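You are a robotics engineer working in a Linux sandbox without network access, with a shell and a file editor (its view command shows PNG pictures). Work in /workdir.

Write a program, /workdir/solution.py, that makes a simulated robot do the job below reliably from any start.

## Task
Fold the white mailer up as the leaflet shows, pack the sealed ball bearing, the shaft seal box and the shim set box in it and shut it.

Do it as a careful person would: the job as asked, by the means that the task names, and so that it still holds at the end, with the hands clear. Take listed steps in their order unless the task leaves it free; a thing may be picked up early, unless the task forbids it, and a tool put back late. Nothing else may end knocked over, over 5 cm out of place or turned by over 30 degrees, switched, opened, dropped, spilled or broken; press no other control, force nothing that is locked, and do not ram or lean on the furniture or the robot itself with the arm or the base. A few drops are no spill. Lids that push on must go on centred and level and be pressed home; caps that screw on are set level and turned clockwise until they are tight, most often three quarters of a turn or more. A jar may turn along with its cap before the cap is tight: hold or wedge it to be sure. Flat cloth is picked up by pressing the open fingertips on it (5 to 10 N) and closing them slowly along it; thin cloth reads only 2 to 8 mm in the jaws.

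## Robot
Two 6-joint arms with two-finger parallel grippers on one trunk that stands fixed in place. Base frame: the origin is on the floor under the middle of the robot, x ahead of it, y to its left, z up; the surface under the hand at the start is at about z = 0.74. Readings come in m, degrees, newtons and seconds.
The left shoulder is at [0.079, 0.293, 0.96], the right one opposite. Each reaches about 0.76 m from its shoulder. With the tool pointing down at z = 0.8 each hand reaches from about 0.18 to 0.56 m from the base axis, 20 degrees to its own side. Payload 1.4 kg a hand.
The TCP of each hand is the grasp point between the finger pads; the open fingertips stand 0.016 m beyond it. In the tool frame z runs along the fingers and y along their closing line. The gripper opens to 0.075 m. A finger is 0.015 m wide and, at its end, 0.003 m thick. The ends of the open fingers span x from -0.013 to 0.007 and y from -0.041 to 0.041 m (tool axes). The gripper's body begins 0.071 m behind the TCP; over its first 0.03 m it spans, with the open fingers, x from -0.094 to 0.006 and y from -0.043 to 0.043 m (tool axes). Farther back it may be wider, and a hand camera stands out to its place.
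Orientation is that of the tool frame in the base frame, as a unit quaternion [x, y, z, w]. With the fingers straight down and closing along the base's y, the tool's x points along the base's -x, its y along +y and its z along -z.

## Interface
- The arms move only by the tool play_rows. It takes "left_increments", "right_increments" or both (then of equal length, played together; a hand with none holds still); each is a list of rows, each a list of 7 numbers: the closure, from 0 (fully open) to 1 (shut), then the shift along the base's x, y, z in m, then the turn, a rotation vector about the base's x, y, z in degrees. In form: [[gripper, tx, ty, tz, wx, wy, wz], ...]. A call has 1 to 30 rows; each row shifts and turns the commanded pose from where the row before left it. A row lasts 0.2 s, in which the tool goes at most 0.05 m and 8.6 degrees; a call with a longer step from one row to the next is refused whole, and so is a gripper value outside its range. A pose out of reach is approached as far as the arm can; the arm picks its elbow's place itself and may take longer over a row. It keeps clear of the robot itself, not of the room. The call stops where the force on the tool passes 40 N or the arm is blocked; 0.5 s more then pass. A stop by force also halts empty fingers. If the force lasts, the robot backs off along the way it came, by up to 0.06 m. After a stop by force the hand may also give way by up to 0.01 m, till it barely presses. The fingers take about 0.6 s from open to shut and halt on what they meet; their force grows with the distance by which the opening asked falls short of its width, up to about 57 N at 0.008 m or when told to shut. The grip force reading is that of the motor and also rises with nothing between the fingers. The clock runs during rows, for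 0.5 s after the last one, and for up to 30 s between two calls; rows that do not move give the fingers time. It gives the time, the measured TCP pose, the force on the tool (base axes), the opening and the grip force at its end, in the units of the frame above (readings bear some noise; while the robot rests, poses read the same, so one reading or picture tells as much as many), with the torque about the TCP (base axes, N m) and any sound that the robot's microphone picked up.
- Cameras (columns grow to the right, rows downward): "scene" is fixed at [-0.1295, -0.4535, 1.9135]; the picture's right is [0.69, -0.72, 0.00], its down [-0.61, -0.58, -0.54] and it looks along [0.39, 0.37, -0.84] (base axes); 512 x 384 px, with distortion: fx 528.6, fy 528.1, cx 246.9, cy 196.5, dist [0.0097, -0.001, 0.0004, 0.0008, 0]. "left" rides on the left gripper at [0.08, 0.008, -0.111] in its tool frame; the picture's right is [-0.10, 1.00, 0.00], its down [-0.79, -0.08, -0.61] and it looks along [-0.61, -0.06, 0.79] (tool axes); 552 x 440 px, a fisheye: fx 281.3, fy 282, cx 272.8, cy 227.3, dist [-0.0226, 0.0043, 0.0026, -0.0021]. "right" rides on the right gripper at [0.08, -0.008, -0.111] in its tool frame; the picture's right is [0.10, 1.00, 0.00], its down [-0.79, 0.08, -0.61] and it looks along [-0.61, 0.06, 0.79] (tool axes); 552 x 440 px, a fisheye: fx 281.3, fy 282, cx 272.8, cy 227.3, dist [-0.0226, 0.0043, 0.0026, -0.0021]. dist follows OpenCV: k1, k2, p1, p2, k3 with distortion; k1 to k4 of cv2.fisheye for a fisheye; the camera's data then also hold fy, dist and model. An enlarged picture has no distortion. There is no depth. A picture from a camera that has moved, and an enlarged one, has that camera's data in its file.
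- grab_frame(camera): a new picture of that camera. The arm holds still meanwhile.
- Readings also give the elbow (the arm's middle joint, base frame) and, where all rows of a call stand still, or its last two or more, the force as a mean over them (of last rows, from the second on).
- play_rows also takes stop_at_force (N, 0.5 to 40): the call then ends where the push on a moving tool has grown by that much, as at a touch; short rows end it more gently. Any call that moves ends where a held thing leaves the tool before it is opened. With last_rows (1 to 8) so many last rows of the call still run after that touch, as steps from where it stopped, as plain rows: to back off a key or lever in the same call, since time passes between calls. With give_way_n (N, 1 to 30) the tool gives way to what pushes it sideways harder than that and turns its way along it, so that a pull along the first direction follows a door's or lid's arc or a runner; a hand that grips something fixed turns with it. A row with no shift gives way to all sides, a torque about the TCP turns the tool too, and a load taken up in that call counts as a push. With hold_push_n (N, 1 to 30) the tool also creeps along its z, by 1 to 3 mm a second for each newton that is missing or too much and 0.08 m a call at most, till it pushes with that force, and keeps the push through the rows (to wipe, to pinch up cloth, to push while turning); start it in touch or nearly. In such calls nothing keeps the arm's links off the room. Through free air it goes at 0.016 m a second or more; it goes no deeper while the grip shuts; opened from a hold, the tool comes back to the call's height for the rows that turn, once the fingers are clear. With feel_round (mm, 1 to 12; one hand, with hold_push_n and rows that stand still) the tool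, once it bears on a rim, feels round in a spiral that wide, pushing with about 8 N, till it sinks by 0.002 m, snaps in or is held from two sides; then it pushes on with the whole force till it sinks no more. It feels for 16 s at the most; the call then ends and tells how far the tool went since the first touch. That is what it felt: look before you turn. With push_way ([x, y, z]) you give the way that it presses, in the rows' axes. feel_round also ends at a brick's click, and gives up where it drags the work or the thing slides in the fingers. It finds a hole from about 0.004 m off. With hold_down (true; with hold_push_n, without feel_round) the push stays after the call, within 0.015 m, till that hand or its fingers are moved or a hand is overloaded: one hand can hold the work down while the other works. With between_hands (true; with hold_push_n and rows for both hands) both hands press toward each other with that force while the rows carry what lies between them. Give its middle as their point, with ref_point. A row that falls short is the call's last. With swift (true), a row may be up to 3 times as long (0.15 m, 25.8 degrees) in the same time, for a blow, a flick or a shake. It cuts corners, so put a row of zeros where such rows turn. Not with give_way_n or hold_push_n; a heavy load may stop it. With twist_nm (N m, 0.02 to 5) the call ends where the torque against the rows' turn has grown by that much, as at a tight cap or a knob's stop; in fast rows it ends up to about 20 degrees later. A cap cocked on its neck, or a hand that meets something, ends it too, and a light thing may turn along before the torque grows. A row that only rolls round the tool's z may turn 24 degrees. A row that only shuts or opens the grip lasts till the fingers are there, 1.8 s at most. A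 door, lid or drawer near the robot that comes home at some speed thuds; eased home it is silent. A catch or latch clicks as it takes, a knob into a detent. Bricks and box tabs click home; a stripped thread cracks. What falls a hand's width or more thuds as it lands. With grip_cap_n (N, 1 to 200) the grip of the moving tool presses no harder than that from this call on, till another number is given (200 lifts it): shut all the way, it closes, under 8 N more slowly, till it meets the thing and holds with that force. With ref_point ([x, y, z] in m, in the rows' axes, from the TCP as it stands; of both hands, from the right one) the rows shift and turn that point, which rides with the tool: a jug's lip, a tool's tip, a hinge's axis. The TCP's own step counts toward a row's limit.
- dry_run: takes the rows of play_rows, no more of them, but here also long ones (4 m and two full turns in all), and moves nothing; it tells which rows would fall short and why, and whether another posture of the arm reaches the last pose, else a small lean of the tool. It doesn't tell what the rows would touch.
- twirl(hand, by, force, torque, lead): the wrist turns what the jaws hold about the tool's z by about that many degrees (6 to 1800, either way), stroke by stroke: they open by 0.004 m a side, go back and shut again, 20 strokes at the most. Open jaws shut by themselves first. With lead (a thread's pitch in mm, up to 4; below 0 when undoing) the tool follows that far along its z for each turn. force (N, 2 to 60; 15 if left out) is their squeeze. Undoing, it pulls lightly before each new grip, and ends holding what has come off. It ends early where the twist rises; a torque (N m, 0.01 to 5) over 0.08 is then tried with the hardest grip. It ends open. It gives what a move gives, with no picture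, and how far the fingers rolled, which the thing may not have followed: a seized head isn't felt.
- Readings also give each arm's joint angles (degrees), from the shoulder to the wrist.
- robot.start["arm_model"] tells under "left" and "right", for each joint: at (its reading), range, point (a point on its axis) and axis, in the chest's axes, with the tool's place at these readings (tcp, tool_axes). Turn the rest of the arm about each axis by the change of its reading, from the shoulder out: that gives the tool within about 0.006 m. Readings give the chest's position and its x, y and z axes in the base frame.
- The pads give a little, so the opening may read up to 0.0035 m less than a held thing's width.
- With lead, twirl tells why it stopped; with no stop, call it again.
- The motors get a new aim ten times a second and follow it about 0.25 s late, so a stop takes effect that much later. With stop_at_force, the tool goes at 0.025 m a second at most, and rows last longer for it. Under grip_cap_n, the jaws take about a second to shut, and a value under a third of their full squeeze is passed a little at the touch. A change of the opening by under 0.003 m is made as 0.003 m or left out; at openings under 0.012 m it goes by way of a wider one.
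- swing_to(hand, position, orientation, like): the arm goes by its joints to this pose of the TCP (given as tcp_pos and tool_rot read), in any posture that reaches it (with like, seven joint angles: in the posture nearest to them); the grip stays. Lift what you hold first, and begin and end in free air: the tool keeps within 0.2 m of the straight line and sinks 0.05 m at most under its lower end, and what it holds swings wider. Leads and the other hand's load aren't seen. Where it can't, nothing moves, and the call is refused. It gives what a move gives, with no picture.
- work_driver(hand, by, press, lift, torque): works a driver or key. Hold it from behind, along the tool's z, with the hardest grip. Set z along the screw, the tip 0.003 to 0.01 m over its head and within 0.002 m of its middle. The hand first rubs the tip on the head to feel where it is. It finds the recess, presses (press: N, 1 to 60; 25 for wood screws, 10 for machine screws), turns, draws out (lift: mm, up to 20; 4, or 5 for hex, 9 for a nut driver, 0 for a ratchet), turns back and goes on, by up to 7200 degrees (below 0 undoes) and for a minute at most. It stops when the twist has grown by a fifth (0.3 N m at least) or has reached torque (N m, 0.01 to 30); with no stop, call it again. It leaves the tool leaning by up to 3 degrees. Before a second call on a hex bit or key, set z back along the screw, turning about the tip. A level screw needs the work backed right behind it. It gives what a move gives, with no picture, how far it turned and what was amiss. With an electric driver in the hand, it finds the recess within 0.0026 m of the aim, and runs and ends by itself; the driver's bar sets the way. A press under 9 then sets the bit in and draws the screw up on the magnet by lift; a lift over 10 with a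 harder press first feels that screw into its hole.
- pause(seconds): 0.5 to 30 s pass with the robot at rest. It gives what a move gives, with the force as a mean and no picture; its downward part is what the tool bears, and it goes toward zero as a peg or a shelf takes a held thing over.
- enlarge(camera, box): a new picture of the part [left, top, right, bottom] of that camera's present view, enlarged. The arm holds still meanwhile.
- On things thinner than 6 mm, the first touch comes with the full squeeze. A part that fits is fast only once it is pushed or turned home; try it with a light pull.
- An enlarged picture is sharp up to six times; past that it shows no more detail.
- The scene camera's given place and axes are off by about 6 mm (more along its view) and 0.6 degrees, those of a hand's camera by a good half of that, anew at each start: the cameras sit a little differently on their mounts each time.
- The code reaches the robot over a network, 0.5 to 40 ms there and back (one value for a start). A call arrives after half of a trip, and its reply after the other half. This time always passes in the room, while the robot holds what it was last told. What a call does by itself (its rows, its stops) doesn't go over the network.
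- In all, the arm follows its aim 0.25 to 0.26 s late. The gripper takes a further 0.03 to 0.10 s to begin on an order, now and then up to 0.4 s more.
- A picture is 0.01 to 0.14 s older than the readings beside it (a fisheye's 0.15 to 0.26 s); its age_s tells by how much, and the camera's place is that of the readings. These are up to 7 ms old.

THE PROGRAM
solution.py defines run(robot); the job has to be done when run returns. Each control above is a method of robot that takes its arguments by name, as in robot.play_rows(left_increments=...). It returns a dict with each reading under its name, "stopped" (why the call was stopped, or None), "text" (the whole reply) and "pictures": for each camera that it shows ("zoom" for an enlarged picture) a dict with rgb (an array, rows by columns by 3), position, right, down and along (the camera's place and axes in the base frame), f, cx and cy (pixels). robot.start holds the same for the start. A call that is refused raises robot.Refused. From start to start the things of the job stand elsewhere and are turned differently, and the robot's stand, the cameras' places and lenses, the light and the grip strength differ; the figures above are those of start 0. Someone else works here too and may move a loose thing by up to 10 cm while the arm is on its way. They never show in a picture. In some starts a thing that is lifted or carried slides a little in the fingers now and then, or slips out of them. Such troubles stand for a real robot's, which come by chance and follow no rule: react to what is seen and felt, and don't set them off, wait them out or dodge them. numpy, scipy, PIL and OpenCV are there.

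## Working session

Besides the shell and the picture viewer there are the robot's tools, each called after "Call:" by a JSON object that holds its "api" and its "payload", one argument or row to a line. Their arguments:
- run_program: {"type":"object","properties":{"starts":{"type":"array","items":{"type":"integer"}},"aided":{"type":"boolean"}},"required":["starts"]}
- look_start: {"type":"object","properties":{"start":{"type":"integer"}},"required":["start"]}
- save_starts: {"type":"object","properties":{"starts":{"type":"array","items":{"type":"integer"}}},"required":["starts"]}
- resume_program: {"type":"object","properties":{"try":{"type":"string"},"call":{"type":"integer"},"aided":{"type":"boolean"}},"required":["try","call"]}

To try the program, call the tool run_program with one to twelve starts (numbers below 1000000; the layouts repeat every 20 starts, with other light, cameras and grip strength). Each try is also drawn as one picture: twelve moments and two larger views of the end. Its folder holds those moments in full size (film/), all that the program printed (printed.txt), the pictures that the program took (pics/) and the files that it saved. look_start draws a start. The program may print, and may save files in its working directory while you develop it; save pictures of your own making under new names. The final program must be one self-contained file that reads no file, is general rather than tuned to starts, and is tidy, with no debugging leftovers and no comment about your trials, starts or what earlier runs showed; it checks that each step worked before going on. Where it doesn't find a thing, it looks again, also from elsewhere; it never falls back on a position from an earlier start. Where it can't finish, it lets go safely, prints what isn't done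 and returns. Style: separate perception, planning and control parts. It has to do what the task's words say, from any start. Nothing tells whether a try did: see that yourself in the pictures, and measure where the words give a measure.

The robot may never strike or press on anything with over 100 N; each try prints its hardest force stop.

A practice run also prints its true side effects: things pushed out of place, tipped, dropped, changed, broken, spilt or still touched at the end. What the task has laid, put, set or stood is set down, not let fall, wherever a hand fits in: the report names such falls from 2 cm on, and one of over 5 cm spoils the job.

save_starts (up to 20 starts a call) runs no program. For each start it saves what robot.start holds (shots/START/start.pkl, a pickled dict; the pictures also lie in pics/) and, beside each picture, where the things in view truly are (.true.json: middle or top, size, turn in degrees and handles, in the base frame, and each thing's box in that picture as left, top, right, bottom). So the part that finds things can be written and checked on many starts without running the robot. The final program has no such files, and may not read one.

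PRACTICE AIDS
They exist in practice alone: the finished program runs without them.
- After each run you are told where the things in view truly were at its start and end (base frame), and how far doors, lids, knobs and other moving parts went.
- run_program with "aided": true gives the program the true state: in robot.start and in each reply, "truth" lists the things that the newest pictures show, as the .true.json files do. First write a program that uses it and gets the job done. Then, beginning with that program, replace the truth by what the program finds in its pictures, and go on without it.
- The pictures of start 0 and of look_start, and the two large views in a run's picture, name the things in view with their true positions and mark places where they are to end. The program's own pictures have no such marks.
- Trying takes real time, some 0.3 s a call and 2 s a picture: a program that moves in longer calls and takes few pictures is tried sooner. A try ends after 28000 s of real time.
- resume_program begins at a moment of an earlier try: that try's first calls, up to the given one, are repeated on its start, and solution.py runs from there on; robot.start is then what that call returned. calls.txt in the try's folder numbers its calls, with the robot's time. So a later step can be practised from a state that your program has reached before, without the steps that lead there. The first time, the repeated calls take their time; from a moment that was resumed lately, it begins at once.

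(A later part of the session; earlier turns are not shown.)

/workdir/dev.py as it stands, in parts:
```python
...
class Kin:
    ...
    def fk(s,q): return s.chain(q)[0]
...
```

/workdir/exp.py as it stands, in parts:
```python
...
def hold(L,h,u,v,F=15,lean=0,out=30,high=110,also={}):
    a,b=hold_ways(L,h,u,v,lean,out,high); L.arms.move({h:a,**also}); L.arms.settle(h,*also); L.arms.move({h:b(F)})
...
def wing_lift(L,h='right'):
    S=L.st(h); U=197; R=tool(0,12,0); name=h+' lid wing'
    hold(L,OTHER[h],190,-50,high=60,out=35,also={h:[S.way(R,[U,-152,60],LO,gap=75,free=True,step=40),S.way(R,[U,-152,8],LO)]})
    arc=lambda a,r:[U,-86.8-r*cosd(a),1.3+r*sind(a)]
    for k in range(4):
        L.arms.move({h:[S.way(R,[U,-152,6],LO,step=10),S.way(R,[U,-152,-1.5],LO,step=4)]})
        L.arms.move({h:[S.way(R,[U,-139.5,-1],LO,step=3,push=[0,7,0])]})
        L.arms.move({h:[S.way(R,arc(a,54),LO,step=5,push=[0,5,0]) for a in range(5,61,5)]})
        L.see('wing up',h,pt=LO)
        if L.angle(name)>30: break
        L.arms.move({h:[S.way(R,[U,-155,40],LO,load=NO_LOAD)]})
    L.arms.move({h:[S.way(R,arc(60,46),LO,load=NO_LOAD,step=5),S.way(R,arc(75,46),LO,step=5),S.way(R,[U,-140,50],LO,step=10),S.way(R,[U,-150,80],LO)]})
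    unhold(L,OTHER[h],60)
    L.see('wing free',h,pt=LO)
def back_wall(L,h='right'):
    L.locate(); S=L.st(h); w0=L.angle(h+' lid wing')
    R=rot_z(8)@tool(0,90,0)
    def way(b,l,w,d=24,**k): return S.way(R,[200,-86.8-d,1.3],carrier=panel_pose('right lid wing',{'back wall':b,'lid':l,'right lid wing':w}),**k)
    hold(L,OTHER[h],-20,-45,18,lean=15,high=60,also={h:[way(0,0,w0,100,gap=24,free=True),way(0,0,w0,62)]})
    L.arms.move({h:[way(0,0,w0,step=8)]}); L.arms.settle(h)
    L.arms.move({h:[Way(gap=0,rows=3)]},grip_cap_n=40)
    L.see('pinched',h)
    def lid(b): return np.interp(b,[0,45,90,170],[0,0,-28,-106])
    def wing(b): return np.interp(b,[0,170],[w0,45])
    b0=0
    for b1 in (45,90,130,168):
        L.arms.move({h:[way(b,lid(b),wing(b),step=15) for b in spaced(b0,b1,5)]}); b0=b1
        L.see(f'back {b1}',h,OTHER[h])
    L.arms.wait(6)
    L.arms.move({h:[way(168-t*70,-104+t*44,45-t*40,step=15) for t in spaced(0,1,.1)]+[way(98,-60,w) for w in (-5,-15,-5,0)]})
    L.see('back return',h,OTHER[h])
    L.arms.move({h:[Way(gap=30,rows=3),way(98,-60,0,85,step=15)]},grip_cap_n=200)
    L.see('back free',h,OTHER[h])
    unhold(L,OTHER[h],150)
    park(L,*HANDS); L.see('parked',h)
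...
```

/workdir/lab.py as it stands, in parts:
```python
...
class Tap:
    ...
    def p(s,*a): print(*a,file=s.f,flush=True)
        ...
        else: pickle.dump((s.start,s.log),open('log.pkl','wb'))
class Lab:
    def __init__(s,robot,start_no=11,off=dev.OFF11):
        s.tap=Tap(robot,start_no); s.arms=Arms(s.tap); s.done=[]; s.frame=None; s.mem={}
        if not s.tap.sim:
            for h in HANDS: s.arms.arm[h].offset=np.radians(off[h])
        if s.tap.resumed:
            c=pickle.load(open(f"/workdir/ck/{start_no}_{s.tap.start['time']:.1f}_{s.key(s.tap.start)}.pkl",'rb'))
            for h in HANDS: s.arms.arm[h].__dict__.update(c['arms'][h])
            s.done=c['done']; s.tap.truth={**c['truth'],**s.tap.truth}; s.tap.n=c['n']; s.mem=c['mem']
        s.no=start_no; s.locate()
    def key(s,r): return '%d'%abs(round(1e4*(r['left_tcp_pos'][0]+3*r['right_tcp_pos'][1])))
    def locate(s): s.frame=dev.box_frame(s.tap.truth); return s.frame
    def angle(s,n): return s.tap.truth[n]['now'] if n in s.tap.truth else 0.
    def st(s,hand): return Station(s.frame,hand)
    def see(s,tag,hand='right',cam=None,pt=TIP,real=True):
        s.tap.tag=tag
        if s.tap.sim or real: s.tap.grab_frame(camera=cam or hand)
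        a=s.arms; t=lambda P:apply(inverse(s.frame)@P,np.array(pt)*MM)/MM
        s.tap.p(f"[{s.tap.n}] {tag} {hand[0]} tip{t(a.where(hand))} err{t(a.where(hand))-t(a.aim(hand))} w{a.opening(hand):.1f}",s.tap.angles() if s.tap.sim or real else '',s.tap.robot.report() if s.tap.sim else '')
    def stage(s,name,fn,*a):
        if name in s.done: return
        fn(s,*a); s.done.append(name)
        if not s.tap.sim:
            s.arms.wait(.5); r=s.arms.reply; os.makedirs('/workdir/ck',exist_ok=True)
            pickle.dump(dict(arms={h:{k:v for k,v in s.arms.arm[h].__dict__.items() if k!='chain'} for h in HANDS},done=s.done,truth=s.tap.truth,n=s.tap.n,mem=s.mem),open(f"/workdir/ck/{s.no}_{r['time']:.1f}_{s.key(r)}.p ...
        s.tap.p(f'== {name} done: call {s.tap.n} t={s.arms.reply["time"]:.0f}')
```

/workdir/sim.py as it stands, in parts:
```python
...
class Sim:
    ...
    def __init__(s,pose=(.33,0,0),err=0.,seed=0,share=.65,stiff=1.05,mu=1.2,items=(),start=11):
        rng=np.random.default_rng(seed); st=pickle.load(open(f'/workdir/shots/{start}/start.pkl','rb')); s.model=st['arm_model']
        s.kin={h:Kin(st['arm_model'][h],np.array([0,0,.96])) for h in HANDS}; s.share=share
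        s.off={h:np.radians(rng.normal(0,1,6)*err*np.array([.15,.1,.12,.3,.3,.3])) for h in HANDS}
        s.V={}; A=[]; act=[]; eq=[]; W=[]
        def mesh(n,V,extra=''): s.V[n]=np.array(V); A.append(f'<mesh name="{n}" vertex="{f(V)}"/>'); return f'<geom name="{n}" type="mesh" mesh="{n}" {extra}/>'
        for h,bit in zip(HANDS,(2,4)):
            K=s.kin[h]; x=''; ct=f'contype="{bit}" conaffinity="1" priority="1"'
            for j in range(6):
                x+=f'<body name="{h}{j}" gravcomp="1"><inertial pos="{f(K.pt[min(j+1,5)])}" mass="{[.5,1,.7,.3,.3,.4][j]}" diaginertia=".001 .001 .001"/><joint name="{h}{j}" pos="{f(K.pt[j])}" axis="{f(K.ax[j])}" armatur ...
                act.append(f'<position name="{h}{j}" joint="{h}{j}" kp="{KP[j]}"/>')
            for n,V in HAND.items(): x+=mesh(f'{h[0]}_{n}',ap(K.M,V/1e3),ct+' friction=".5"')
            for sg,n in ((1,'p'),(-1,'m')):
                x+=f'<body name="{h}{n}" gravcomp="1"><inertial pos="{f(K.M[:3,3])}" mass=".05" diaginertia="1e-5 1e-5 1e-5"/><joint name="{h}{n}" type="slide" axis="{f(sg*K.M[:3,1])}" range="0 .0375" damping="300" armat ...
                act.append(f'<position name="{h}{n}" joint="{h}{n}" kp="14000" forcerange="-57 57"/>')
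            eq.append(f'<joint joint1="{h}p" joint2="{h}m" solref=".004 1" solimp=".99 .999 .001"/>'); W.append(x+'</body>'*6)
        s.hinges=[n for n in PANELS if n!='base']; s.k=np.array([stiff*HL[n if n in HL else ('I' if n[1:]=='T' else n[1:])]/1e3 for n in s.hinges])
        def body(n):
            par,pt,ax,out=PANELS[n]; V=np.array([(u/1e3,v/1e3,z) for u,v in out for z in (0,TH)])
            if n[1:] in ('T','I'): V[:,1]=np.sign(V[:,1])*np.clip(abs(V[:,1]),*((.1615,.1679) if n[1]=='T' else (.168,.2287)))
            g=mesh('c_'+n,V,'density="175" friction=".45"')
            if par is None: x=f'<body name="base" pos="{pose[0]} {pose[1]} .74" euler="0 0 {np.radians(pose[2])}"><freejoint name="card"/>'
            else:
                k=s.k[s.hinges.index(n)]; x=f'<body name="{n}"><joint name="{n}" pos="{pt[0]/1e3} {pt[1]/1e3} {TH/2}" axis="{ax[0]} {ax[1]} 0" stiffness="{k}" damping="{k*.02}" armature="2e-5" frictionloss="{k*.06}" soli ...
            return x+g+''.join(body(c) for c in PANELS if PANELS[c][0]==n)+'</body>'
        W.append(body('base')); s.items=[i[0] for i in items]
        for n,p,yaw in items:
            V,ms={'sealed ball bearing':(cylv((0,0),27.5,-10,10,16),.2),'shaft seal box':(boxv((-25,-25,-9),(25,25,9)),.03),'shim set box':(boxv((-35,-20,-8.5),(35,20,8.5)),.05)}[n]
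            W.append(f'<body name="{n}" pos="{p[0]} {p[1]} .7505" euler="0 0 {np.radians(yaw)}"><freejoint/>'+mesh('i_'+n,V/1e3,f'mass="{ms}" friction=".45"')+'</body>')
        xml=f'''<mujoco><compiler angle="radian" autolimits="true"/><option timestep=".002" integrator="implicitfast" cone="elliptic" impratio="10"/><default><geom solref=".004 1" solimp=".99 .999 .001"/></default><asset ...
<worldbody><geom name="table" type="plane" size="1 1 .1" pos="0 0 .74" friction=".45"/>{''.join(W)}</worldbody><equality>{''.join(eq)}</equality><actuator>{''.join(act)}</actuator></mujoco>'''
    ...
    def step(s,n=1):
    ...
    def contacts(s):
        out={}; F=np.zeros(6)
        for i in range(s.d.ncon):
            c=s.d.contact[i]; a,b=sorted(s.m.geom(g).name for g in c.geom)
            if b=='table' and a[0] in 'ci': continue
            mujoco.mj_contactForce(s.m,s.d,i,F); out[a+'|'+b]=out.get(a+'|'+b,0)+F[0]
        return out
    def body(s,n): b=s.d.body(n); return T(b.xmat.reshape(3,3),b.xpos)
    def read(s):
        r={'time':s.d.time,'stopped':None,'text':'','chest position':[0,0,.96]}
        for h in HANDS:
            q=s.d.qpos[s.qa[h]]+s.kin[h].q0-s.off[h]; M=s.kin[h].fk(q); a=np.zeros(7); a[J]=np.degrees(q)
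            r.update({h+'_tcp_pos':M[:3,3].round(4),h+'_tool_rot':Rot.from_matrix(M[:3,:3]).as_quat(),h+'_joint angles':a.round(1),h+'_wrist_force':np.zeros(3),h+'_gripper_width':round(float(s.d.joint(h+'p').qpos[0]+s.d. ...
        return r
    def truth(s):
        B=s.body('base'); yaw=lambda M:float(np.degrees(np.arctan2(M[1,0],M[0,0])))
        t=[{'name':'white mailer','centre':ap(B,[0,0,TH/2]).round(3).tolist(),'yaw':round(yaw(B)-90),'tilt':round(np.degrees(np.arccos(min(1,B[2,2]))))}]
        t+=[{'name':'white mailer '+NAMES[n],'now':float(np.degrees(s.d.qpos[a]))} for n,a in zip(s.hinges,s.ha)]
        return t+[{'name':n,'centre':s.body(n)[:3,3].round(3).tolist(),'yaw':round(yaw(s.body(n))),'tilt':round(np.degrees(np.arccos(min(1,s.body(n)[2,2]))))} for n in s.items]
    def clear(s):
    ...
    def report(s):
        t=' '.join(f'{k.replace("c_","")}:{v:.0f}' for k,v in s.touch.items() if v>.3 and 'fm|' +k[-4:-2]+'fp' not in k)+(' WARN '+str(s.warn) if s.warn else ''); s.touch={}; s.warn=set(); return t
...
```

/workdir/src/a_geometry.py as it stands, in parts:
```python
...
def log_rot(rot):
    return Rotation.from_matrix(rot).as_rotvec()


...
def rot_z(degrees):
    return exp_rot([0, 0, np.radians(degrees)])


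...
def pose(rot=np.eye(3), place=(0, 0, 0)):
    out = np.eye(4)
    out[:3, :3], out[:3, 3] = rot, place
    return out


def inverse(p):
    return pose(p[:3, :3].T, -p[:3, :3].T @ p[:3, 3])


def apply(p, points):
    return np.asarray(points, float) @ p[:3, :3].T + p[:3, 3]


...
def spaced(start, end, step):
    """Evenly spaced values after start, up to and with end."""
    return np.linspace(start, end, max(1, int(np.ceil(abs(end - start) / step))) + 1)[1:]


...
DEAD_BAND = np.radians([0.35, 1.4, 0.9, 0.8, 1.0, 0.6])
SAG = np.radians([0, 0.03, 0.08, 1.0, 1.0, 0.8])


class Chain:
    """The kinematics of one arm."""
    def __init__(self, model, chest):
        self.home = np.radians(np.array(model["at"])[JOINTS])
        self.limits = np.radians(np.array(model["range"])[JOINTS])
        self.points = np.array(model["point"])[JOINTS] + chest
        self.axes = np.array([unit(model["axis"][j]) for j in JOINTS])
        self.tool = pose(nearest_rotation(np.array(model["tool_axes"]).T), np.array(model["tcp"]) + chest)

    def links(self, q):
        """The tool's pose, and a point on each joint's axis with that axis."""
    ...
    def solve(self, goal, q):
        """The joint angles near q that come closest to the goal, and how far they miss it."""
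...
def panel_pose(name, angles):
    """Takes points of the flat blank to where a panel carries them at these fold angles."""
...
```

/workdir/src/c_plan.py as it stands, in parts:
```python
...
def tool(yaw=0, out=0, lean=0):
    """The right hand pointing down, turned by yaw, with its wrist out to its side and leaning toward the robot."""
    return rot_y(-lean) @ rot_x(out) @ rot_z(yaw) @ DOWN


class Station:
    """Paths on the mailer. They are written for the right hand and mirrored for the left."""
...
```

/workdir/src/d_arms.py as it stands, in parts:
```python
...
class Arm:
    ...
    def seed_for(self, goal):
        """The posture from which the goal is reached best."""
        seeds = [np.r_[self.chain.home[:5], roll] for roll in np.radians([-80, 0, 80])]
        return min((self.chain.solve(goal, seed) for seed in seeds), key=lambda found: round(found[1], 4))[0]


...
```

View /workdir/tmp/a.png

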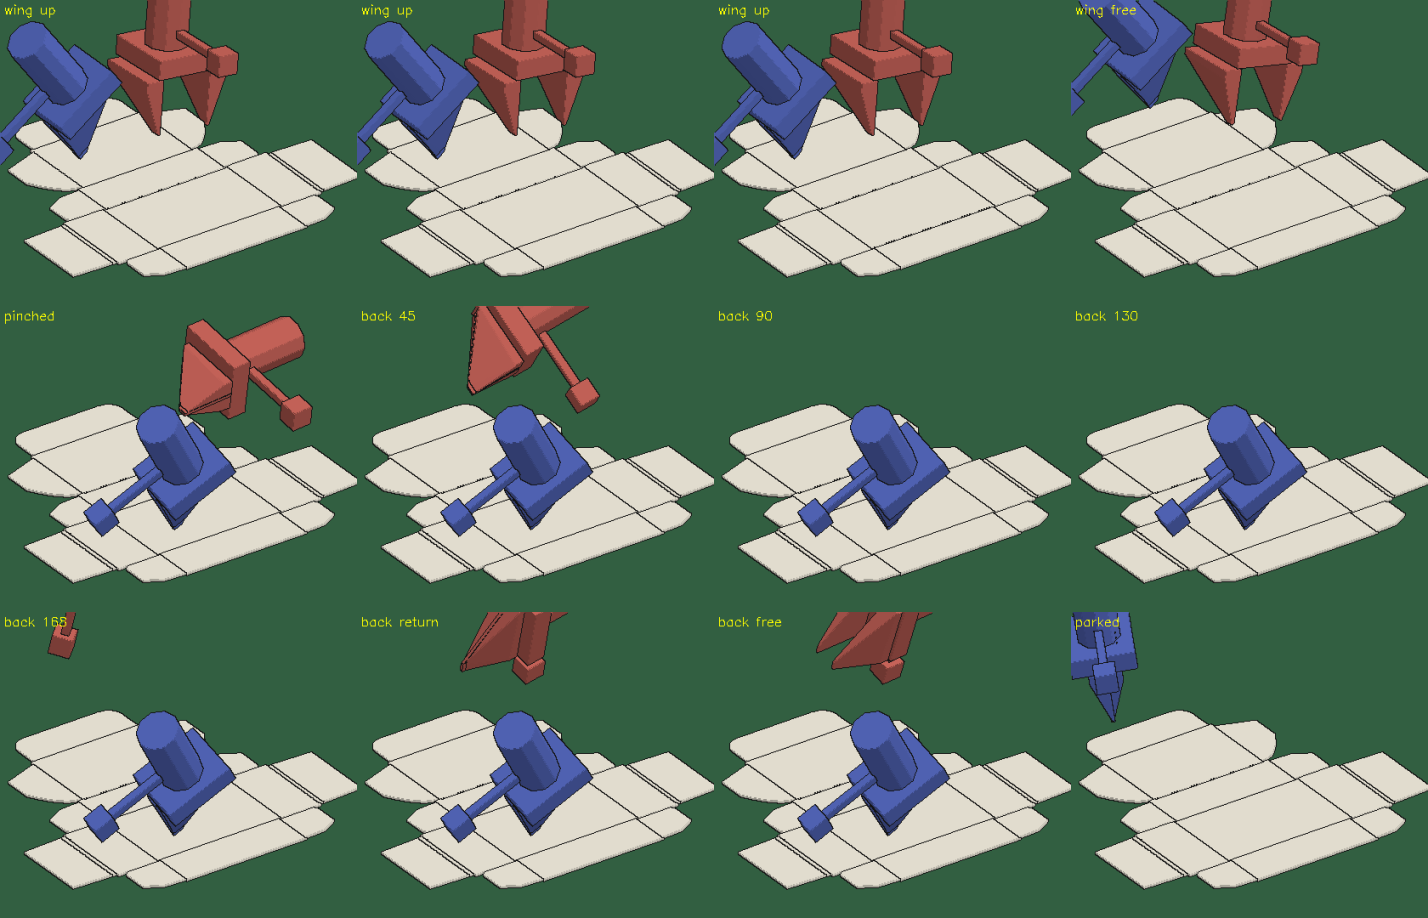

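```bash
cd /workdir && python3 - <<'E'
from lab import *
st=pickle.load(open('shots/11/start.pkl','rb')); c=Chain(st['arm_model']['right'],np.array([0,0,.96]))
for e in range(120,176,6):
    q=c.home.copy(); q[2]=np.radians(e); _,p,a=c.links(q); print(e,round(np.linalg.norm(p[3]-p[1]),4),end=' | ')
E
sed -i 's/range="0 .0375" damping="300"/range="0 .0375" solreflimit=".004 1" solimplimit=".99 .999 .001" damping="300"/' sim.py
python3 - <<'E'
import re
s=open('/workdir/src/a_geometry.py').read()
s=s.replace('''        self.points = np.array(model["point"])''','''        self.limits[2, 1] = min(self.limits[2, 1], STRAIGHT_ELBOW)
        self.points = np.array(model["point"])''').replace("SAG = np.radians([0, 0.03, 0.08, 1.0, 1.0, 0.8])\n","SAG = np.radians([0, 0.03, 0.08, 1.0, 1.0, 0.8])\nSTRAIGHT_ELBOW = np.radians(160)\n")
open('/workdir/src/a_geometry.py','w').write(s)
s=open('/workdir/lab.py').read()
s=s.replace("class Lab:","""_jf=Arm.joints_for; WORST={}
def _jf2(s,goal,near):
    q,m=_jf(s,goal,near)
    if m>1e-3 and m>WORST.get(s.hand,(0,))[0]: WORST[s.hand]=(round(m,4),np.degrees(q).round().astype(int).tolist())
    return q,m
Arm.joints_for=_jf2
class Lab:""").replace("s.tap.robot.report() if s.tap.sim else '')","s.tap.robot.report() if s.tap.sim else '',f'REACH {WORST}' if WORST else ''); WORST.clear()")
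open('/workdir/lab.py','w').write(s)
E
sed -i 's/U=197; R=tool(0,12,0)/U=195; R=tool(0,12,20)/; s/hold(L,OTHER\[h\],190,-50,high=60,out=35/hold(L,OTHER[h],190,-60,high=60,out=38,lean=10/' exp.py; python3 exp.py
```

```text
120 0.31 | 126 0.288 | 132 0.2652 | 138 0.2417 | 144 0.2175 | 150 0.1928 | 156 0.1675 | 162 0.1418 | 168 0.1157 | 174 0.0894 | [9] wing up r tip[196.8 -76.4  57.7] err[ 1.8 37.4  9.7] w75.0  box 331,0,1 y0 t0 L|l_fm:18 
[14] wing up r tip[198.1 -81.7  60.5] err[ 3.1 32.1 12.4] w75.0 RLW=37 box 331,0,1 y0 t0 L|l_fm:18 rW|r_fm:8 
[17] wing free r tip[ 196.7 -149.3   84.2] err[1.8 0.7 4.2] w75.0 RLW=37 box 331,0,1 y0 t0 L|l_fm:16 
== wing done: call 17 t=27
[27] pinched r tip[ 185.7 -108.3   13.9] err[ 3.6 -0.7 -2.9] w1.4 RLW=36 box 335,3,1 y0 t0 base|l_fm:19 rW|r_fm:42 rW|r_fp:27 REACH {'right': (np.float64(0.0482), [1, 85, 20, 82, 38, -8])}
[29] back 45 r tip[121.6 -96.6  92.1] err[-26.9   8.7 -18. ] w1.6 BW=40 RLW=39 box 315,19,1 y0 t0 base|l_fm:41 rW|r_fp:44 rW|r_fm:62 
[31] back 90 r tip[  62.9 -105.3  115.6] err[-19.8  -0.6 -22.9] w2.5 BW=62 L=-4 RLW=40 box 300,16,1 y-2 t0 base|l_fm:26 rW|r_fp:47 rW|r_fm:47 
[33] back 130 r tip[  39.7 -107.6  118.2] err[-0.6 -3.3 -6.1] w2.4 BW=67 L=-2 RLW=41 box 295,16,1 y-4 t0 base|l_fm:25 rW|r_fp:45 rW|r_fm:46 
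[35] back 168 r tip[  49.9 -106.9  107.6] err[23.4 -5.7 16.5] w2.5 BW=49 L=22 RLW=43 box 295,16,1 y-4 t0 base|l_fm:21 rW|r_fp:40 rW|r_fm:41 REACH {'right': (np.float64(0.0152), [19, 10, 157, -45, 60, 3])}
[38] back return r tip[ 104.7 -113.7   90.1] err[ -7.2  -3.4 -20.1] w2.1 BW=53 L=-12 box 293,27,1 y-2 t0 base|l_fm:47 rW|r_fp:51 rW|r_fm:52 REACH {'right': (np.float64(0.0497), [4, 68, 64, 86, 4, -78])}
[40] back free r tip[ 112.1 -166.6  108.2] err[ 1.  -2.1  0.5] w30.0 BW=29 RLW=25 box 292,28,1 y-2 t0 base|l_fm:24 REACH {'right': (np.float64(0.0218), [-5, 61, 71, 86, 11, -78])}
[43] parked r tip[  -1.1 -240.   231.8] err[ 0.  -0.   1.8] w30.0 BW=29 RLW=25 box 292,28,1 y-2 t0 base|l_fm:19 REACH {'right': (np.float64(0.0038), [-5, 53, 74, 86, 11, -72])}
== back done: call 43 t=59
```

View /workdir/tmp/a.png

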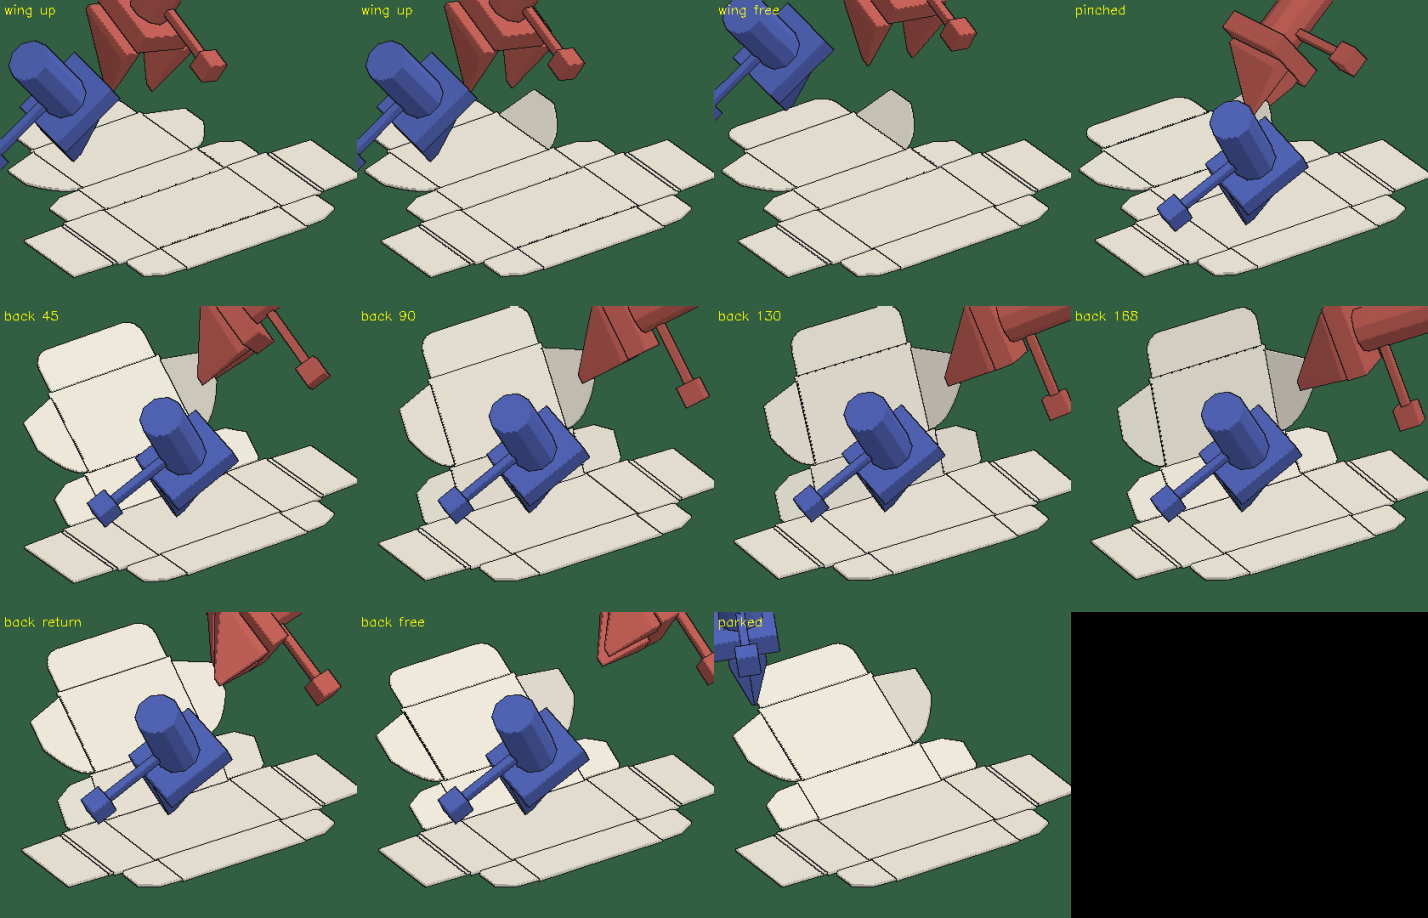

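```bash
cd /workdir && python3 - <<'E'
s=open('/workdir/src/a_geometry.py').read()
s=s.replace("self.limits[2, 1] = min(self.limits[2, 1], STRAIGHT_ELBOW)","self.limits[2, 0] = max(self.limits[2, 0], STRAIGHT_ELBOW)").replace("np.radians(160)","np.radians(25)")
open('/workdir/src/a_geometry.py','w').write(s)
E
cat > tmp/feas.py <<'E'
import sys; sys.path.insert(0,'/workdir')
from lab import *
import itertools
st=pickle.load(open('/workdir/shots/11/start.pkl','rb')); A=Arm('right',st); c=A.chain
S=Station(pose(np.eye(3),[.32,0,.74]),'right')
for U,g,w0,w1,ab in itertools.product((185,),(-25,-10,5),(35,50,65,85),(None,),(55,70)):
    w1=w1 or w0; R=rot_z(g)@tool(0,90,0); q=None; out=[]; Q=[]
    for b,l,w,d in [(0,0,w0,70),(0,0,w0,24),(45,0,w0,24),(90,ab-90,w0,24),(130,ab-130,w1,24),(168,ab-168,w1,24),(98,-60,w1,24),(98,-60,w1,70)]:
        G=S.pose(R,[U,-86.8-d,1.3],carrier=panel_pose('right lid wing',{'back wall':b,'lid':l,'right lid wing':w}))
        q,m=c.solve(G,A.seed_for(G) if q is None else q); Q.append(np.degrees(q)); out.append((m*1e3,(apply(G,[.082,0,-.111])[2]-.74)*1e3,apply(G,[.082,0,-.111])[0]*1e3))
    out=np.array(out); Q=np.array(Q)
    print(U,g,w0,ab,'miss',out[:,0].round().astype(int),'camz',out[:,1].min().round(),'camx',out[:,2].min().round(),'J3',Q[:,2].min().round(),Q[:,2].max().round(),'J4',Q[:,3].min().round(),Q[:,3].max().round(),'J5',Q[:,4].min().round(),'J6',Q[:,5].min().round(),Q[:,5].max().round())
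E
python3 tmp/feas.py
```

```text
185 -25 35 55 miss [ 0  0 11 37 50 68  3  0] camz -6.0 camx 232.0 J3 111.0 165.0 J4 -86.0 -16.0 J5 43.0 J6 16.0 38.0
185 -25 35 70 miss [ 0  0 11 69 81 99  3  0] camz -28.0 camx 240.0 J3 111.0 168.0 J4 -86.0 -16.0 J5 43.0 J6 5.0 38.0
185 -25 50 55 miss [ 0  0  0 24 37 57  0  0] camz 6.0 camx 215.0 J3 108.0 171.0 J4 -86.0 -2.0 J5 58.0 J6 19.0 30.0
185 -25 50 70 miss [ 0  0  0 63 75 96  0  0] camz -21.0 camx 221.0 J3 108.0 173.0 J4 -86.0 -2.0 J5 58.0 J6 11.0 30.0
185 -25 65 55 miss [ 0  0  0 10 21 39  0  0] camz 14.0 camx 203.0 J3 102.0 171.0 J4 -86.0 11.0 J5 75.0 J6 16.0 27.0
185 -25 65 70 miss [ 0  0  0 54 64 81  0  0] camz -16.0 camx 207.0 J3 102.0 173.0 J4 -86.0 11.0 J5 75.0 J6 10.0 27.0
185 -25 85 55 miss [0 0 0 0 0 6 0 0] camz 20.0 camx 196.0 J3 88.0 162.0 J4 -86.0 28.0 J5 96.0 J6 13.0 27.0
185 -25 85 70 miss [ 0  0  0 38 42 48  0  0] camz -13.0 camx 199.0 J3 88.0 161.0 J4 -86.0 28.0 J5 96.0 J6 8.0 27.0
185 -10 35 55 miss [ 0  0  0  0  2 19  0  0] camz 25.0 camx 232.0 J3 87.0 164.0 J4 -86.0 21.0 J5 36.0 J6 14.0 22.0
185 -10 35 70 miss [ 0  0  0 20 33 50  0  0] camz 2.0 camx 233.0 J3 87.0 168.0 J4 -86.0 21.0 J5 36.0 J6 3.0 22.0
185 -10 50 55 miss [ 0  0  0  0  0 12  0  0] camz 40.0 camx 211.0 J3 85.0 171.0 J4 -86.0 29.0 J5 52.0 J6 16.0 20.0
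185 -10 50 70 miss [ 0  0  0 16 29 50  0  0] camz 11.0 camx 208.0 J3 85.0 173.0 J4 -86.0 29.0 J5 52.0 J6 9.0 20.0
185 -10 65 55 miss [0 0 0 0 0 0 0 0] camz 51.0 camx 195.0 J3 78.0 171.0 J4 -81.0 38.0 J5 68.0 J6 17.0 22.0
185 -10 65 70 miss [ 0  0  0  8 19 37  0  0] camz 17.0 camx 190.0 J3 78.0 173.0 J4 -86.0 38.0 J5 68.0 J6 10.0 22.0
185 -10 85 55 miss [0 0 0 0 0 0 0 0] camz 58.0 camx 186.0 J3 60.0 159.0 J4 -47.0 55.0 J5 89.0 J6 23.0 31.0
185 -10 85 70 miss [0 0 0 0 0 5 0 0] camz 21.0 camx 179.0 J3 60.0 164.0 J4 -86.0 55.0 J5 89.0 J6 12.0 31.0
185 5 35 55 miss [0 0 0 0 0 0 0 0] camz 59.0 camx 240.0 J3 47.0 158.0 J4 -54.0 66.0 J5 35.0 J6 -5.0 4.0
185 5 35 70 miss [0 0 0 0 0 2 0 0] camz 37.0 camx 231.0 J3 47.0 169.0 J4 -86.0 66.0 J5 35.0 J6 -5.0 4.0
185 5 50 55 miss [0 0 0 0 0 0 0 0] camz 76.0 camx 215.0 J3 49.0 163.0 J4 -50.0 65.0 J5 50.0 J6 4.0 12.0
185 5 50 70 miss [0 0 0 0 0 6 0 0] camz 47.0 camx 203.0 J3 49.0 173.0 J4 -86.0 65.0 J5 50.0 J6 4.0 11.0
185 5 65 55 miss [0 0 0 0 0 0 0 0] camz 89.0 camx 197.0 J3 40.0 161.0 J4 -39.0 72.0 J5 65.0 J6 11.0 20.0
185 5 65 70 miss [0 0 0 0 0 1 0 0] camz 54.0 camx 182.0 J3 40.0 173.0 J4 -75.0 72.0 J5 65.0 J6 11.0 18.0
185 5 85 55 miss [30 50  0  0  0  0  0  0] camz 97.0 camx 186.0 J3 27.0 149.0 J4 -16.0 86.0 J5 84.0 J6 21.0 35.0
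185 5 85 70 miss [30 50  0  0  0  0  0  0] camz 59.0 camx 169.0 J3 27.0 160.0 J4 -44.0 86.0 J5 84.0 J6 21.0 33.0
```

```bash
cd /workdir && python3 - <<'E'
s=open('exp.py').read()
s=s.replace("R=rot_z(8)@tool(0,90,0)","R=rot_z(4)@tool(0,90,0)").replace("[200,-86.8-d,1.3]","[190,-86.8-d,1.3]").replace("way(0,0,w0,100,","way(0,0,w0,85,")
s=s.replace("[0,45,90,170],[0,0,-28,-106]","[0,30,90,170],[0,0,-34,-112]").replace("way(168-t*70,-104+t*44,45-t*40,step=15) for t in spaced(0,1,.1)]+[way(98,-60,w) for w in (-5,-15,-5,0)]","way(168-t*70,-110+t*50,45-t*15,step=15) for t in spaced(0,1,.1)]").replace("way(98,-60,0,85,step=15)","way(98,-60,30,85,step=15)")
open('exp.py','w').write(s)
E
python3 exp.py
```

```text
[9] wing up r tip[196.8 -76.4  57.7] err[ 1.8 37.4  9.7] w75.0  box 331,0,1 y0 t0 L|l_fm:18 
[14] wing up r tip[198.1 -81.7  60.5] err[ 3.1 32.1 12.4] w75.0 RLW=37 box 331,0,1 y0 t0 L|l_fm:18 rW|r_fm:8 
[17] wing free r tip[ 196.7 -149.3   84.2] err[1.8 0.7 4.2] w75.0 RLW=37 box 331,0,1 y0 t0 L|l_fm:16 
== wing done: call 17 t=27
[26] pinched r tip[ 194.8 -108.2   13.1] err[ 4.8 -2.3 -2.8] w0.2 RLW=35 box 334,0,1 y1 t0 base|l_fm:30 rW|r_fm:41 rW|r_fp:39 
[28] back 45 r tip[134.5 -99.7  86.7] err[-15.    5.6 -10.5] w1.6 BW=32 RLW=41 box 302,6,2 y3 t0 base|l_fm:72 rW|r_fp:60 rW|r_fm:59 
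[30] back 90 r tip[  73.7 -106.9  113.3] err[-11.1  -2.1 -14.3] w2.4 BW=47 L=6 RLW=42 box 281,8,1 y0 t0 base|l_fm:28 rW|r_fp:48 rW|r_fm:47 
[32] back 130 r tip[  48.1 -106.9  114.8] err[ 5.5 -2.6  1.3] w2.1 BW=45 L=15 RLW=42 box 267,15,1 y-3 t0 base|l_fm:30 rW|r_fp:46 rW|r_fm:48 
[34] back 168 r tip[  48.9 -110.2   98.7] err[29.  -6.4 20. ] w2.5 BW=24 L=42 RLW=44 box 267,14,1 y-5 t0 base|l_fm:24 rW|r_fp:40 rW|r_fm:43 
[37] back return r tip[  85.2 -110.1   97.3] err[-11.6  -2.5 -16.2] w1.6 BW=40 L=-2 RLW=30 box 268,15,2 y-2 t0 base|l_fm:28 rW|r_fp:44 rW|r_fm:45 
[39] back free r tip[  78.7 -161.3  138.5] err[ 0.7 -0.8  0.9] w30.0 BW=18 L=12 RLW=39 box 269,15,1 y-2 t0 base|l_fm:23 
[42] parked r tip[  -1.  -240.   231.8] err[ 0.1 -0.   1.8] w30.0 BW=18 L=12 RLW=39 box 268,15,1 y-2 t0 base|l_fm:18 
== back done: call 42 t=57
```

View /workdir/tmp/a.png

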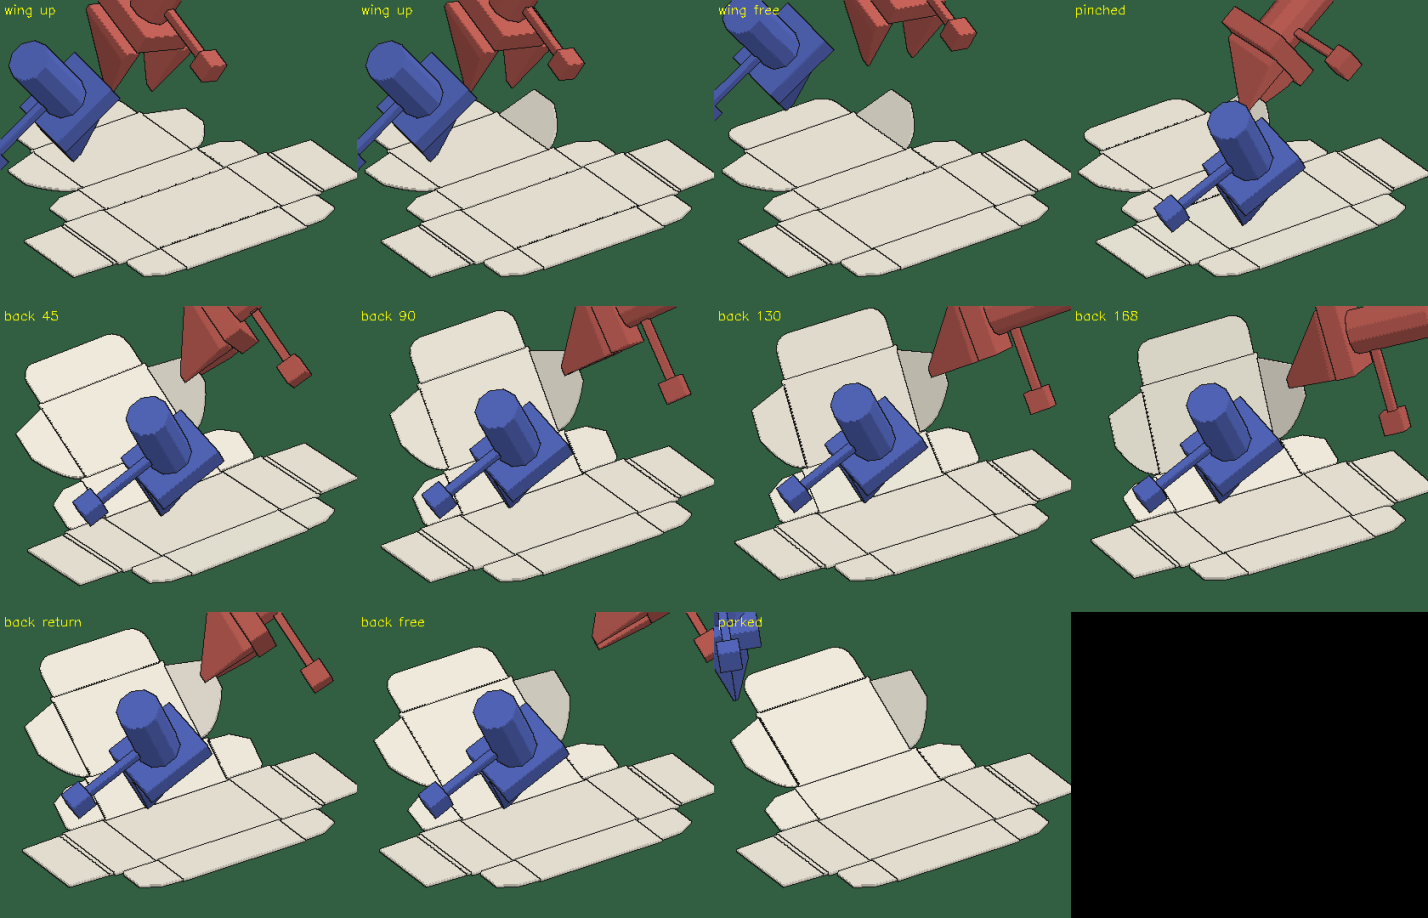

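```bash
cd /workdir && sed -i 's|<freejoint name="card"/>|<joint type="free" name="card" armature="0"/>|' sim.py && cat > tmp/t1.py <<'E'
import sys; sys.path.insert(0,'/workdir')
from exp import *
import sim,mujoco
for ns,arm,imp,sr in ((0,0,10,.004),(0,.002,10,.004),(3,0,1,.004),(0,0,3,.01),(0,.002,30,.008)):
    r=sim.Sim(pose=(.331,0,0)); r.m.opt.noslip_iterations=ns; r.m.opt.impratio=imp; a=r.m.joint('card').dofadr[0]; r.m.dof_armature[a:a+3]=arm*50; r.m.dof_armature[a+3:a+6]=arm/4; r.m.geom_solref[:,0]=sr
    L=Lab(r); hold(L,'left',-20,-45,18,lean=15,high=60); r.report(); b=r.m.body('base').id; out=[]
    for F in (0,3,6,9,12):
        r.d.xfrc_applied[b,0]=-F; fs=[]
        for i in range(100): r.step(); fs.append(sum(v for k,v in r.contacts().items() if 'l_f' in k and 'base' in k))
        out.append(f'{F}N x={r.body("base")[0,3]*1e3:.1f} n={np.mean(fs):.0f}+-{np.std(fs):.1f}')
    print(ns,arm,imp,sr,out)
E
python3 tmp/t1.py
```

```text
0 0 10 0.004 ['0N x=331.0 n=18+-0.3', '3N x=331.0 n=19+-0.1', '6N x=330.9 n=20+-0.1', '9N x=330.5 n=22+-0.3', '12N x=326.9 n=27+-1.3']
0 0.002 10 0.004 ['0N x=331.0 n=18+-0.3', '3N x=331.0 n=19+-0.1', '6N x=330.9 n=20+-0.1', '9N x=330.5 n=22+-0.3', '12N x=328.0 n=27+-1.1']
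3 0 1 0.004 ['0N x=331.0 n=17+-0.1', '3N x=330.9 n=18+-0.1', '6N x=330.5 n=19+-0.4', '9N x=329.3 n=21+-0.4', '12N x=298.8 n=30+-8.0']
0 0 3 0.01 ['0N x=331.0 n=18+-0.3', '3N x=330.8 n=19+-0.2', '6N x=330.1 n=19+-0.2', '9N x=327.3 n=21+-0.1', '12N x=319.7 n=25+-0.9']
0 0.002 30 0.008 ['0N x=331.0 n=17+-0.3', '3N x=331.0 n=18+-0.3', '6N x=330.9 n=19+-0.2', '9N x=330.5 n=21+-0.2', '12N x=329.2 n=27+-0.4']
```

```bash
cd /workdir && sed -i 's|solimp=".99 .999 .001"/></default>|solimp=".998 .9995 .001"/></default>|' sim.py && cat > tmp/t1.py <<'E'
import sys; sys.path.insert(0,'/workdir')
from exp import *
import sim,mujoco
r=sim.Sim(pose=(.331,0,0)); L=Lab(r); wing_lift(L)
oc=r.clear; n=[0]
def cl():
    if 'rW|r_fp' in r.contacts() and n[0]<26:
        n[0]+=1; t={x['name'][13:]:x for x in r.truth()}; M=r.kin['right'].fk(r.d.qpos[r.qa['right']]+r.kin['right'].q0)
        rel=inverse(r.body('rW'))@M
        print(f"B{t['back wall']['now']:.0f} L{t['lid']['now']:.0f} W{t['right lid wing']['now']:.0f}",r.body('base')[:3,3]*1e3,'rel',apply(rel,np.array(TIP)*MM)*1e3,np.degrees(log_rot(rel[:3,:3]@tool(0,90).T)),'qerr',np.degrees(r.q['right']-r.d.qpos[r.qa['right']]-r.kin['right'].q0),{k:round(v) for k,v in r.contacts().items()})
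    return oc()
r.clear=cl; back_wall(L)
E
python3 tmp/t1.py | cut -c1-200
```

```text
[9] wing up r tip[198.7 -81.1  60.7] err[ 3.8 32.7 12.6] w75.0 RLW=37 box 331,0,1 y0 t0 L|l_fm:20 rW|r_fm:8 
[12] wing free r tip[ 196.7 -149.3   84.2] err[1.8 0.7 4.2] w75.0 RLW=37 box 331,0,1 y0 t0 L|l_fm:17 
[22] pinched r tip[ 195.  -108.3   13.6] err[ 5.1 -2.2 -2. ] w-0.2 RLW=36 box 336,0,1 y0 t0 base|l_fm:20 rW|r_fm:9 rW|r_fp:13 
[24] back 45 r tip[ 139.1 -104.    86.1] err[-10.5   1.5 -10.9] w1.4 BW=31 L=3 RLW=39 box 314,11,2 y0 t0 base|l_fm:36 rW|r_fp:48 rW|r_fm:47 
[26] back 90 r tip[  81.2 -106.   119.9] err[-3.7 -1.1 -7.7] w2.6 BW=56 RLW=40 box 304,14,1 y-1 t0 base|l_fm:54 rW|r_fp:46 rW|r_fm:45 
[28] back 130 r tip[  60.8 -110.2  123.2] err[18.1 -5.9  9.8] w2.0 BW=55 L=9 RLW=42 box 300,15,1 y-3 t0 base|l_fm:29 rW|r_fp:47 rW|r_fm:48 
[30] back 168 r tip[  59.9 -111.2  109.4] err[40.  -7.5 30.7] w2.6 BW=38 L=32 RLW=45 box 298,17,1 y-4 t0 base|l_fm:31 rW|r_fp:47 rW|r_fm:49 
[33] back return r tip[ 100.9 -119.3  101.2] err[  4.1 -11.7 -12.3] w2.6 BW=43 L=-3 RLW=31 box 299,17,1 y-4 t0 base|l_fm:33 rW|r_fp:40 rW|r_fm:42 
[35] back free r tip[  78.8 -161.9  137.9] err[ 0.8 -1.4  0.3] w30.0 BW=24 L=9 RLW=38 box 299,17,1 y-4 t0 base|l_fm:30 rW|r_fm:1 
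[38] parked r tip[  -1.  -240.   231.8] err[ 0.1 -0.   1.8] w30.0 BW=24 L=9 RLW=38 box 299,17,1 y-4 t0 base|l_fm:19 
```

```bash
cd /workdir && sed -i "s/'rW|r_fp' in/'c_rW|r_fp' in/" tmp/t1.py; python3 tmp/t1.py | cut -c1-190 | head -24
```

```text
[9] wing up r tip[198.7 -81.1  60.7] err[ 3.8 32.7 12.6] w75.0 RLW=37 box 331,0,1 y0 t0 L|l_fm:20 rW|r_fm:8 
[12] wing free r tip[ 196.7 -149.3   84.2] err[1.8 0.7 4.2] w75.0 RLW=37 box 331,0,1 y0 t0 L|l_fm:17 
B0 L0 W37 [334.3   1.  739.7] rel [ 192.9 -112.8    1.3] [-1.1  0.2  3.6] qerr [ 0.5  1.2  0.7  0.1 -1.1  0.4] {'c_rW|r_fp': 13, 'c_rW|r_fm': 9}
[22] pinched r tip[ 195.  -108.3   13.6] err[ 5.1 -2.2 -2. ] w-0.2 RLW=36 box 336,0,1 y0 t0 base|l_fm:20 rW|r_fm:9 rW|r_fp:13 
B2 L1 W36 [333.4   2.5 740. ] rel [ 193.  -114.4    1.4] [-0.1 -0.1  2.9] qerr [ 0.8 -4.8  4.7 -2.8  1.8 -0.4] {'c_base|l_fm': 33, 'c_rW|r_fp': 47, 'c_rW|r_fm': 47}
B10 L-3 W38 [331.2   1.2 740.3] rel [ 192.9 -115.4    1.5] [-0.7  0.4  2.9] qerr [ 0.5 -3.2  4.  -4.1  0.3 -0.3] {'c_base|l_fm': 36, 'c_rW|r_fp': 20, 'c_rW|r_fm': 13}
B12 L1 W38 [330.6   0.2 739.9] rel [ 193.1 -116.4    1.2] [-0.5  0.1  2.7] qerr [ 0.5 -3.3  3.5 -3.7  0.2  0.2] {'c_rW|r_fp': 26, 'c_rW|r_fm': 19}
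B17 L1 W38 [330.7   0.7 740. ] rel [ 193.2 -116.7    1.4] [-0.1 -0.1  2.7] qerr [ 0.6 -3.2  3.3 -3.6  0.3  0.1] {'c_base|l_fm': 29, 'c_rW|r_fp': 43, 'c_rW|r_fm': 44}
B20 L2 W38 [328.1   4.2 739.5] rel [ 193.3 -117.4    0.9] [-1.1  0.3  3.2] qerr [ 0.2 -3.1  3.  -3.8  0.4  0.2] {'c_rW|r_fp': 48, 'c_rW|r_fm': 34}
B22 L4 W40 [323.9   4.2 740. ] rel [ 193.4 -118.2    1.3] [-0.2 -0.   3.2] qerr [ 0.2 -3.1  2.8 -4.4  0.2 -0. ] {'c_base|l_fm': 6, 'c_rW|r_fp': 35, 'c_rW|r_fm': 25}
B26 L4 W39 [323.5   4.9 740. ] rel [ 193.4 -118.6    1.3] [-0.1 -0.   3.3] qerr [ 0.2 -2.6  1.6 -2.9  0.2  0. ] {'c_base|l_fm': 29, 'c_rW|r_fp': 40, 'c_rW|r_fm': 40}
B30 L2 W39 [320.2   7.7 739.8] rel [ 193.4 -119.2    1. ] [-0.9  0.2  3.3] qerr [-0.1 -2.7  1.5 -2.8  0.5  0. ] {'c_rW|r_fp': 36, 'c_rW|r_fm': 27}
B32 L2 W39 [318.1   7.4 740.4] rel [ 193.5 -119.6    1.4] [-0.  -0.   3.5] qerr [ 0.1 -2.8  1.4 -3.1  0.4 -0.2] {'c_base|l_fm': 24, 'c_rW|r_fp': 42, 'c_rW|r_fm': 44}
[24] back 45 r tip[ 139.1 -104.    86.1] err[-10.5   1.5 -10.9] w1.4 BW=31 L=3 RLW=39 box 314,11,2 y0 t0 base|l_fm:36 rW|r_fp:48 rW|r_fm:47 
B34 L2 W39 [313.8  10.5 740. ] rel [ 194.5 -121.7    1.3] [-0.1  0.   3.9] qerr [-0.  -2.9  1.4 -3.3  0.5 -0.3] {'c_base|l_fm': 28, 'c_rW|r_fp': 43, 'c_rW|r_fm': 44}
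B37 L1 W39 [312.2  11.5 740.2] rel [ 194.7 -122.3    1.4] [ 0.  -0.1  4.1] qerr [ 0.1 -2.8  1.4 -3.5  0.5 -0.5] {'c_base|l_fm': 13, 'c_rW|r_fp': 46, 'c_rW|r_fm': 45}
B40 L1 W39 [311.3  11.6 740.1] rel [ 194.8 -122.9    1.5] [ 0.4 -0.3  4.1] qerr [ 0.2 -2.8  1.4 -3.5  0.4 -0.4] {'c_base|l_fm': 0, 'c_rW|r_fp': 39, 'c_rW|r_fm': 43}
B43 L-0 W40 [308.9  13.3 740. ] rel [ 195.  -123.6    1.4] [-0.1  0.   4.3] qerr [-0.  -2.8  1.4 -3.4  0.7 -0.4] {'c_base|l_fm': 28, 'c_rW|r_fp': 40, 'c_rW|r_fm': 40}
B45 L0 W39 [307.1  13.2 740.2] rel [ 194.9 -124.2    1.1] [-0.6  0.5  4.4] qerr [ 0.1 -2.7  1.4 -3.4  0.5 -0.5] {'c_base|l_fm': 4, 'c_rW|r_fp': 45, 'c_rW|r_fm': 44}
B47 L1 W40 [305.9  13.3 740. ] rel [ 195.1 -124.7    1.3] [-0.1 -0.1  4.7] qerr [ 0.1 -2.7  1.5 -3.5  0.5  0.1] {'c_base|l_fm': 20, 'c_rW|r_fp': 39, 'c_rW|r_fm': 40}
B51 L-0 W40 [305.6  13.5 740. ] rel [ 195.1 -124.6    1.3] [-0.1 -0.   4.6] qerr [ 0.2 -2.6  1.5 -3.2  0.7  0.1] {'c_base|l_fm': 28, 'c_rW|r_fp': 39, 'c_rW|r_fm': 40}
B54 L-1 W40 [305.1  13.9 740. ] rel [ 195.1 -124.6    1.4] [-0.  -0.1  4.6] qerr [ 0.2 -2.5  1.6 -3.   0.7 -0.1] {'c_base|l_fm': 24, 'c_rW|r_fp': 41, 'c_rW|r_fm': 43}
B56 L-1 W40 [304.3  14.1 740. ] rel [ 195.1 -124.5    1.4] [-0.  -0.   4.5] qerr [ 0.3 -2.4  1.7 -2.9  0.7 -0.2] {'c_base|l_fm': 54, 'c_rW|r_fp': 33, 'c_rW|r_fm': 42}
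[26] back 90 r tip[  81.2 -106.   119.9] err[-3.7 -1.1 -7.7] w2.6 BW=56 RLW=40 box 304,14,1 y-1 t0 base|l_fm:54 rW|r_fp:46 rW|r_fm:45 
```

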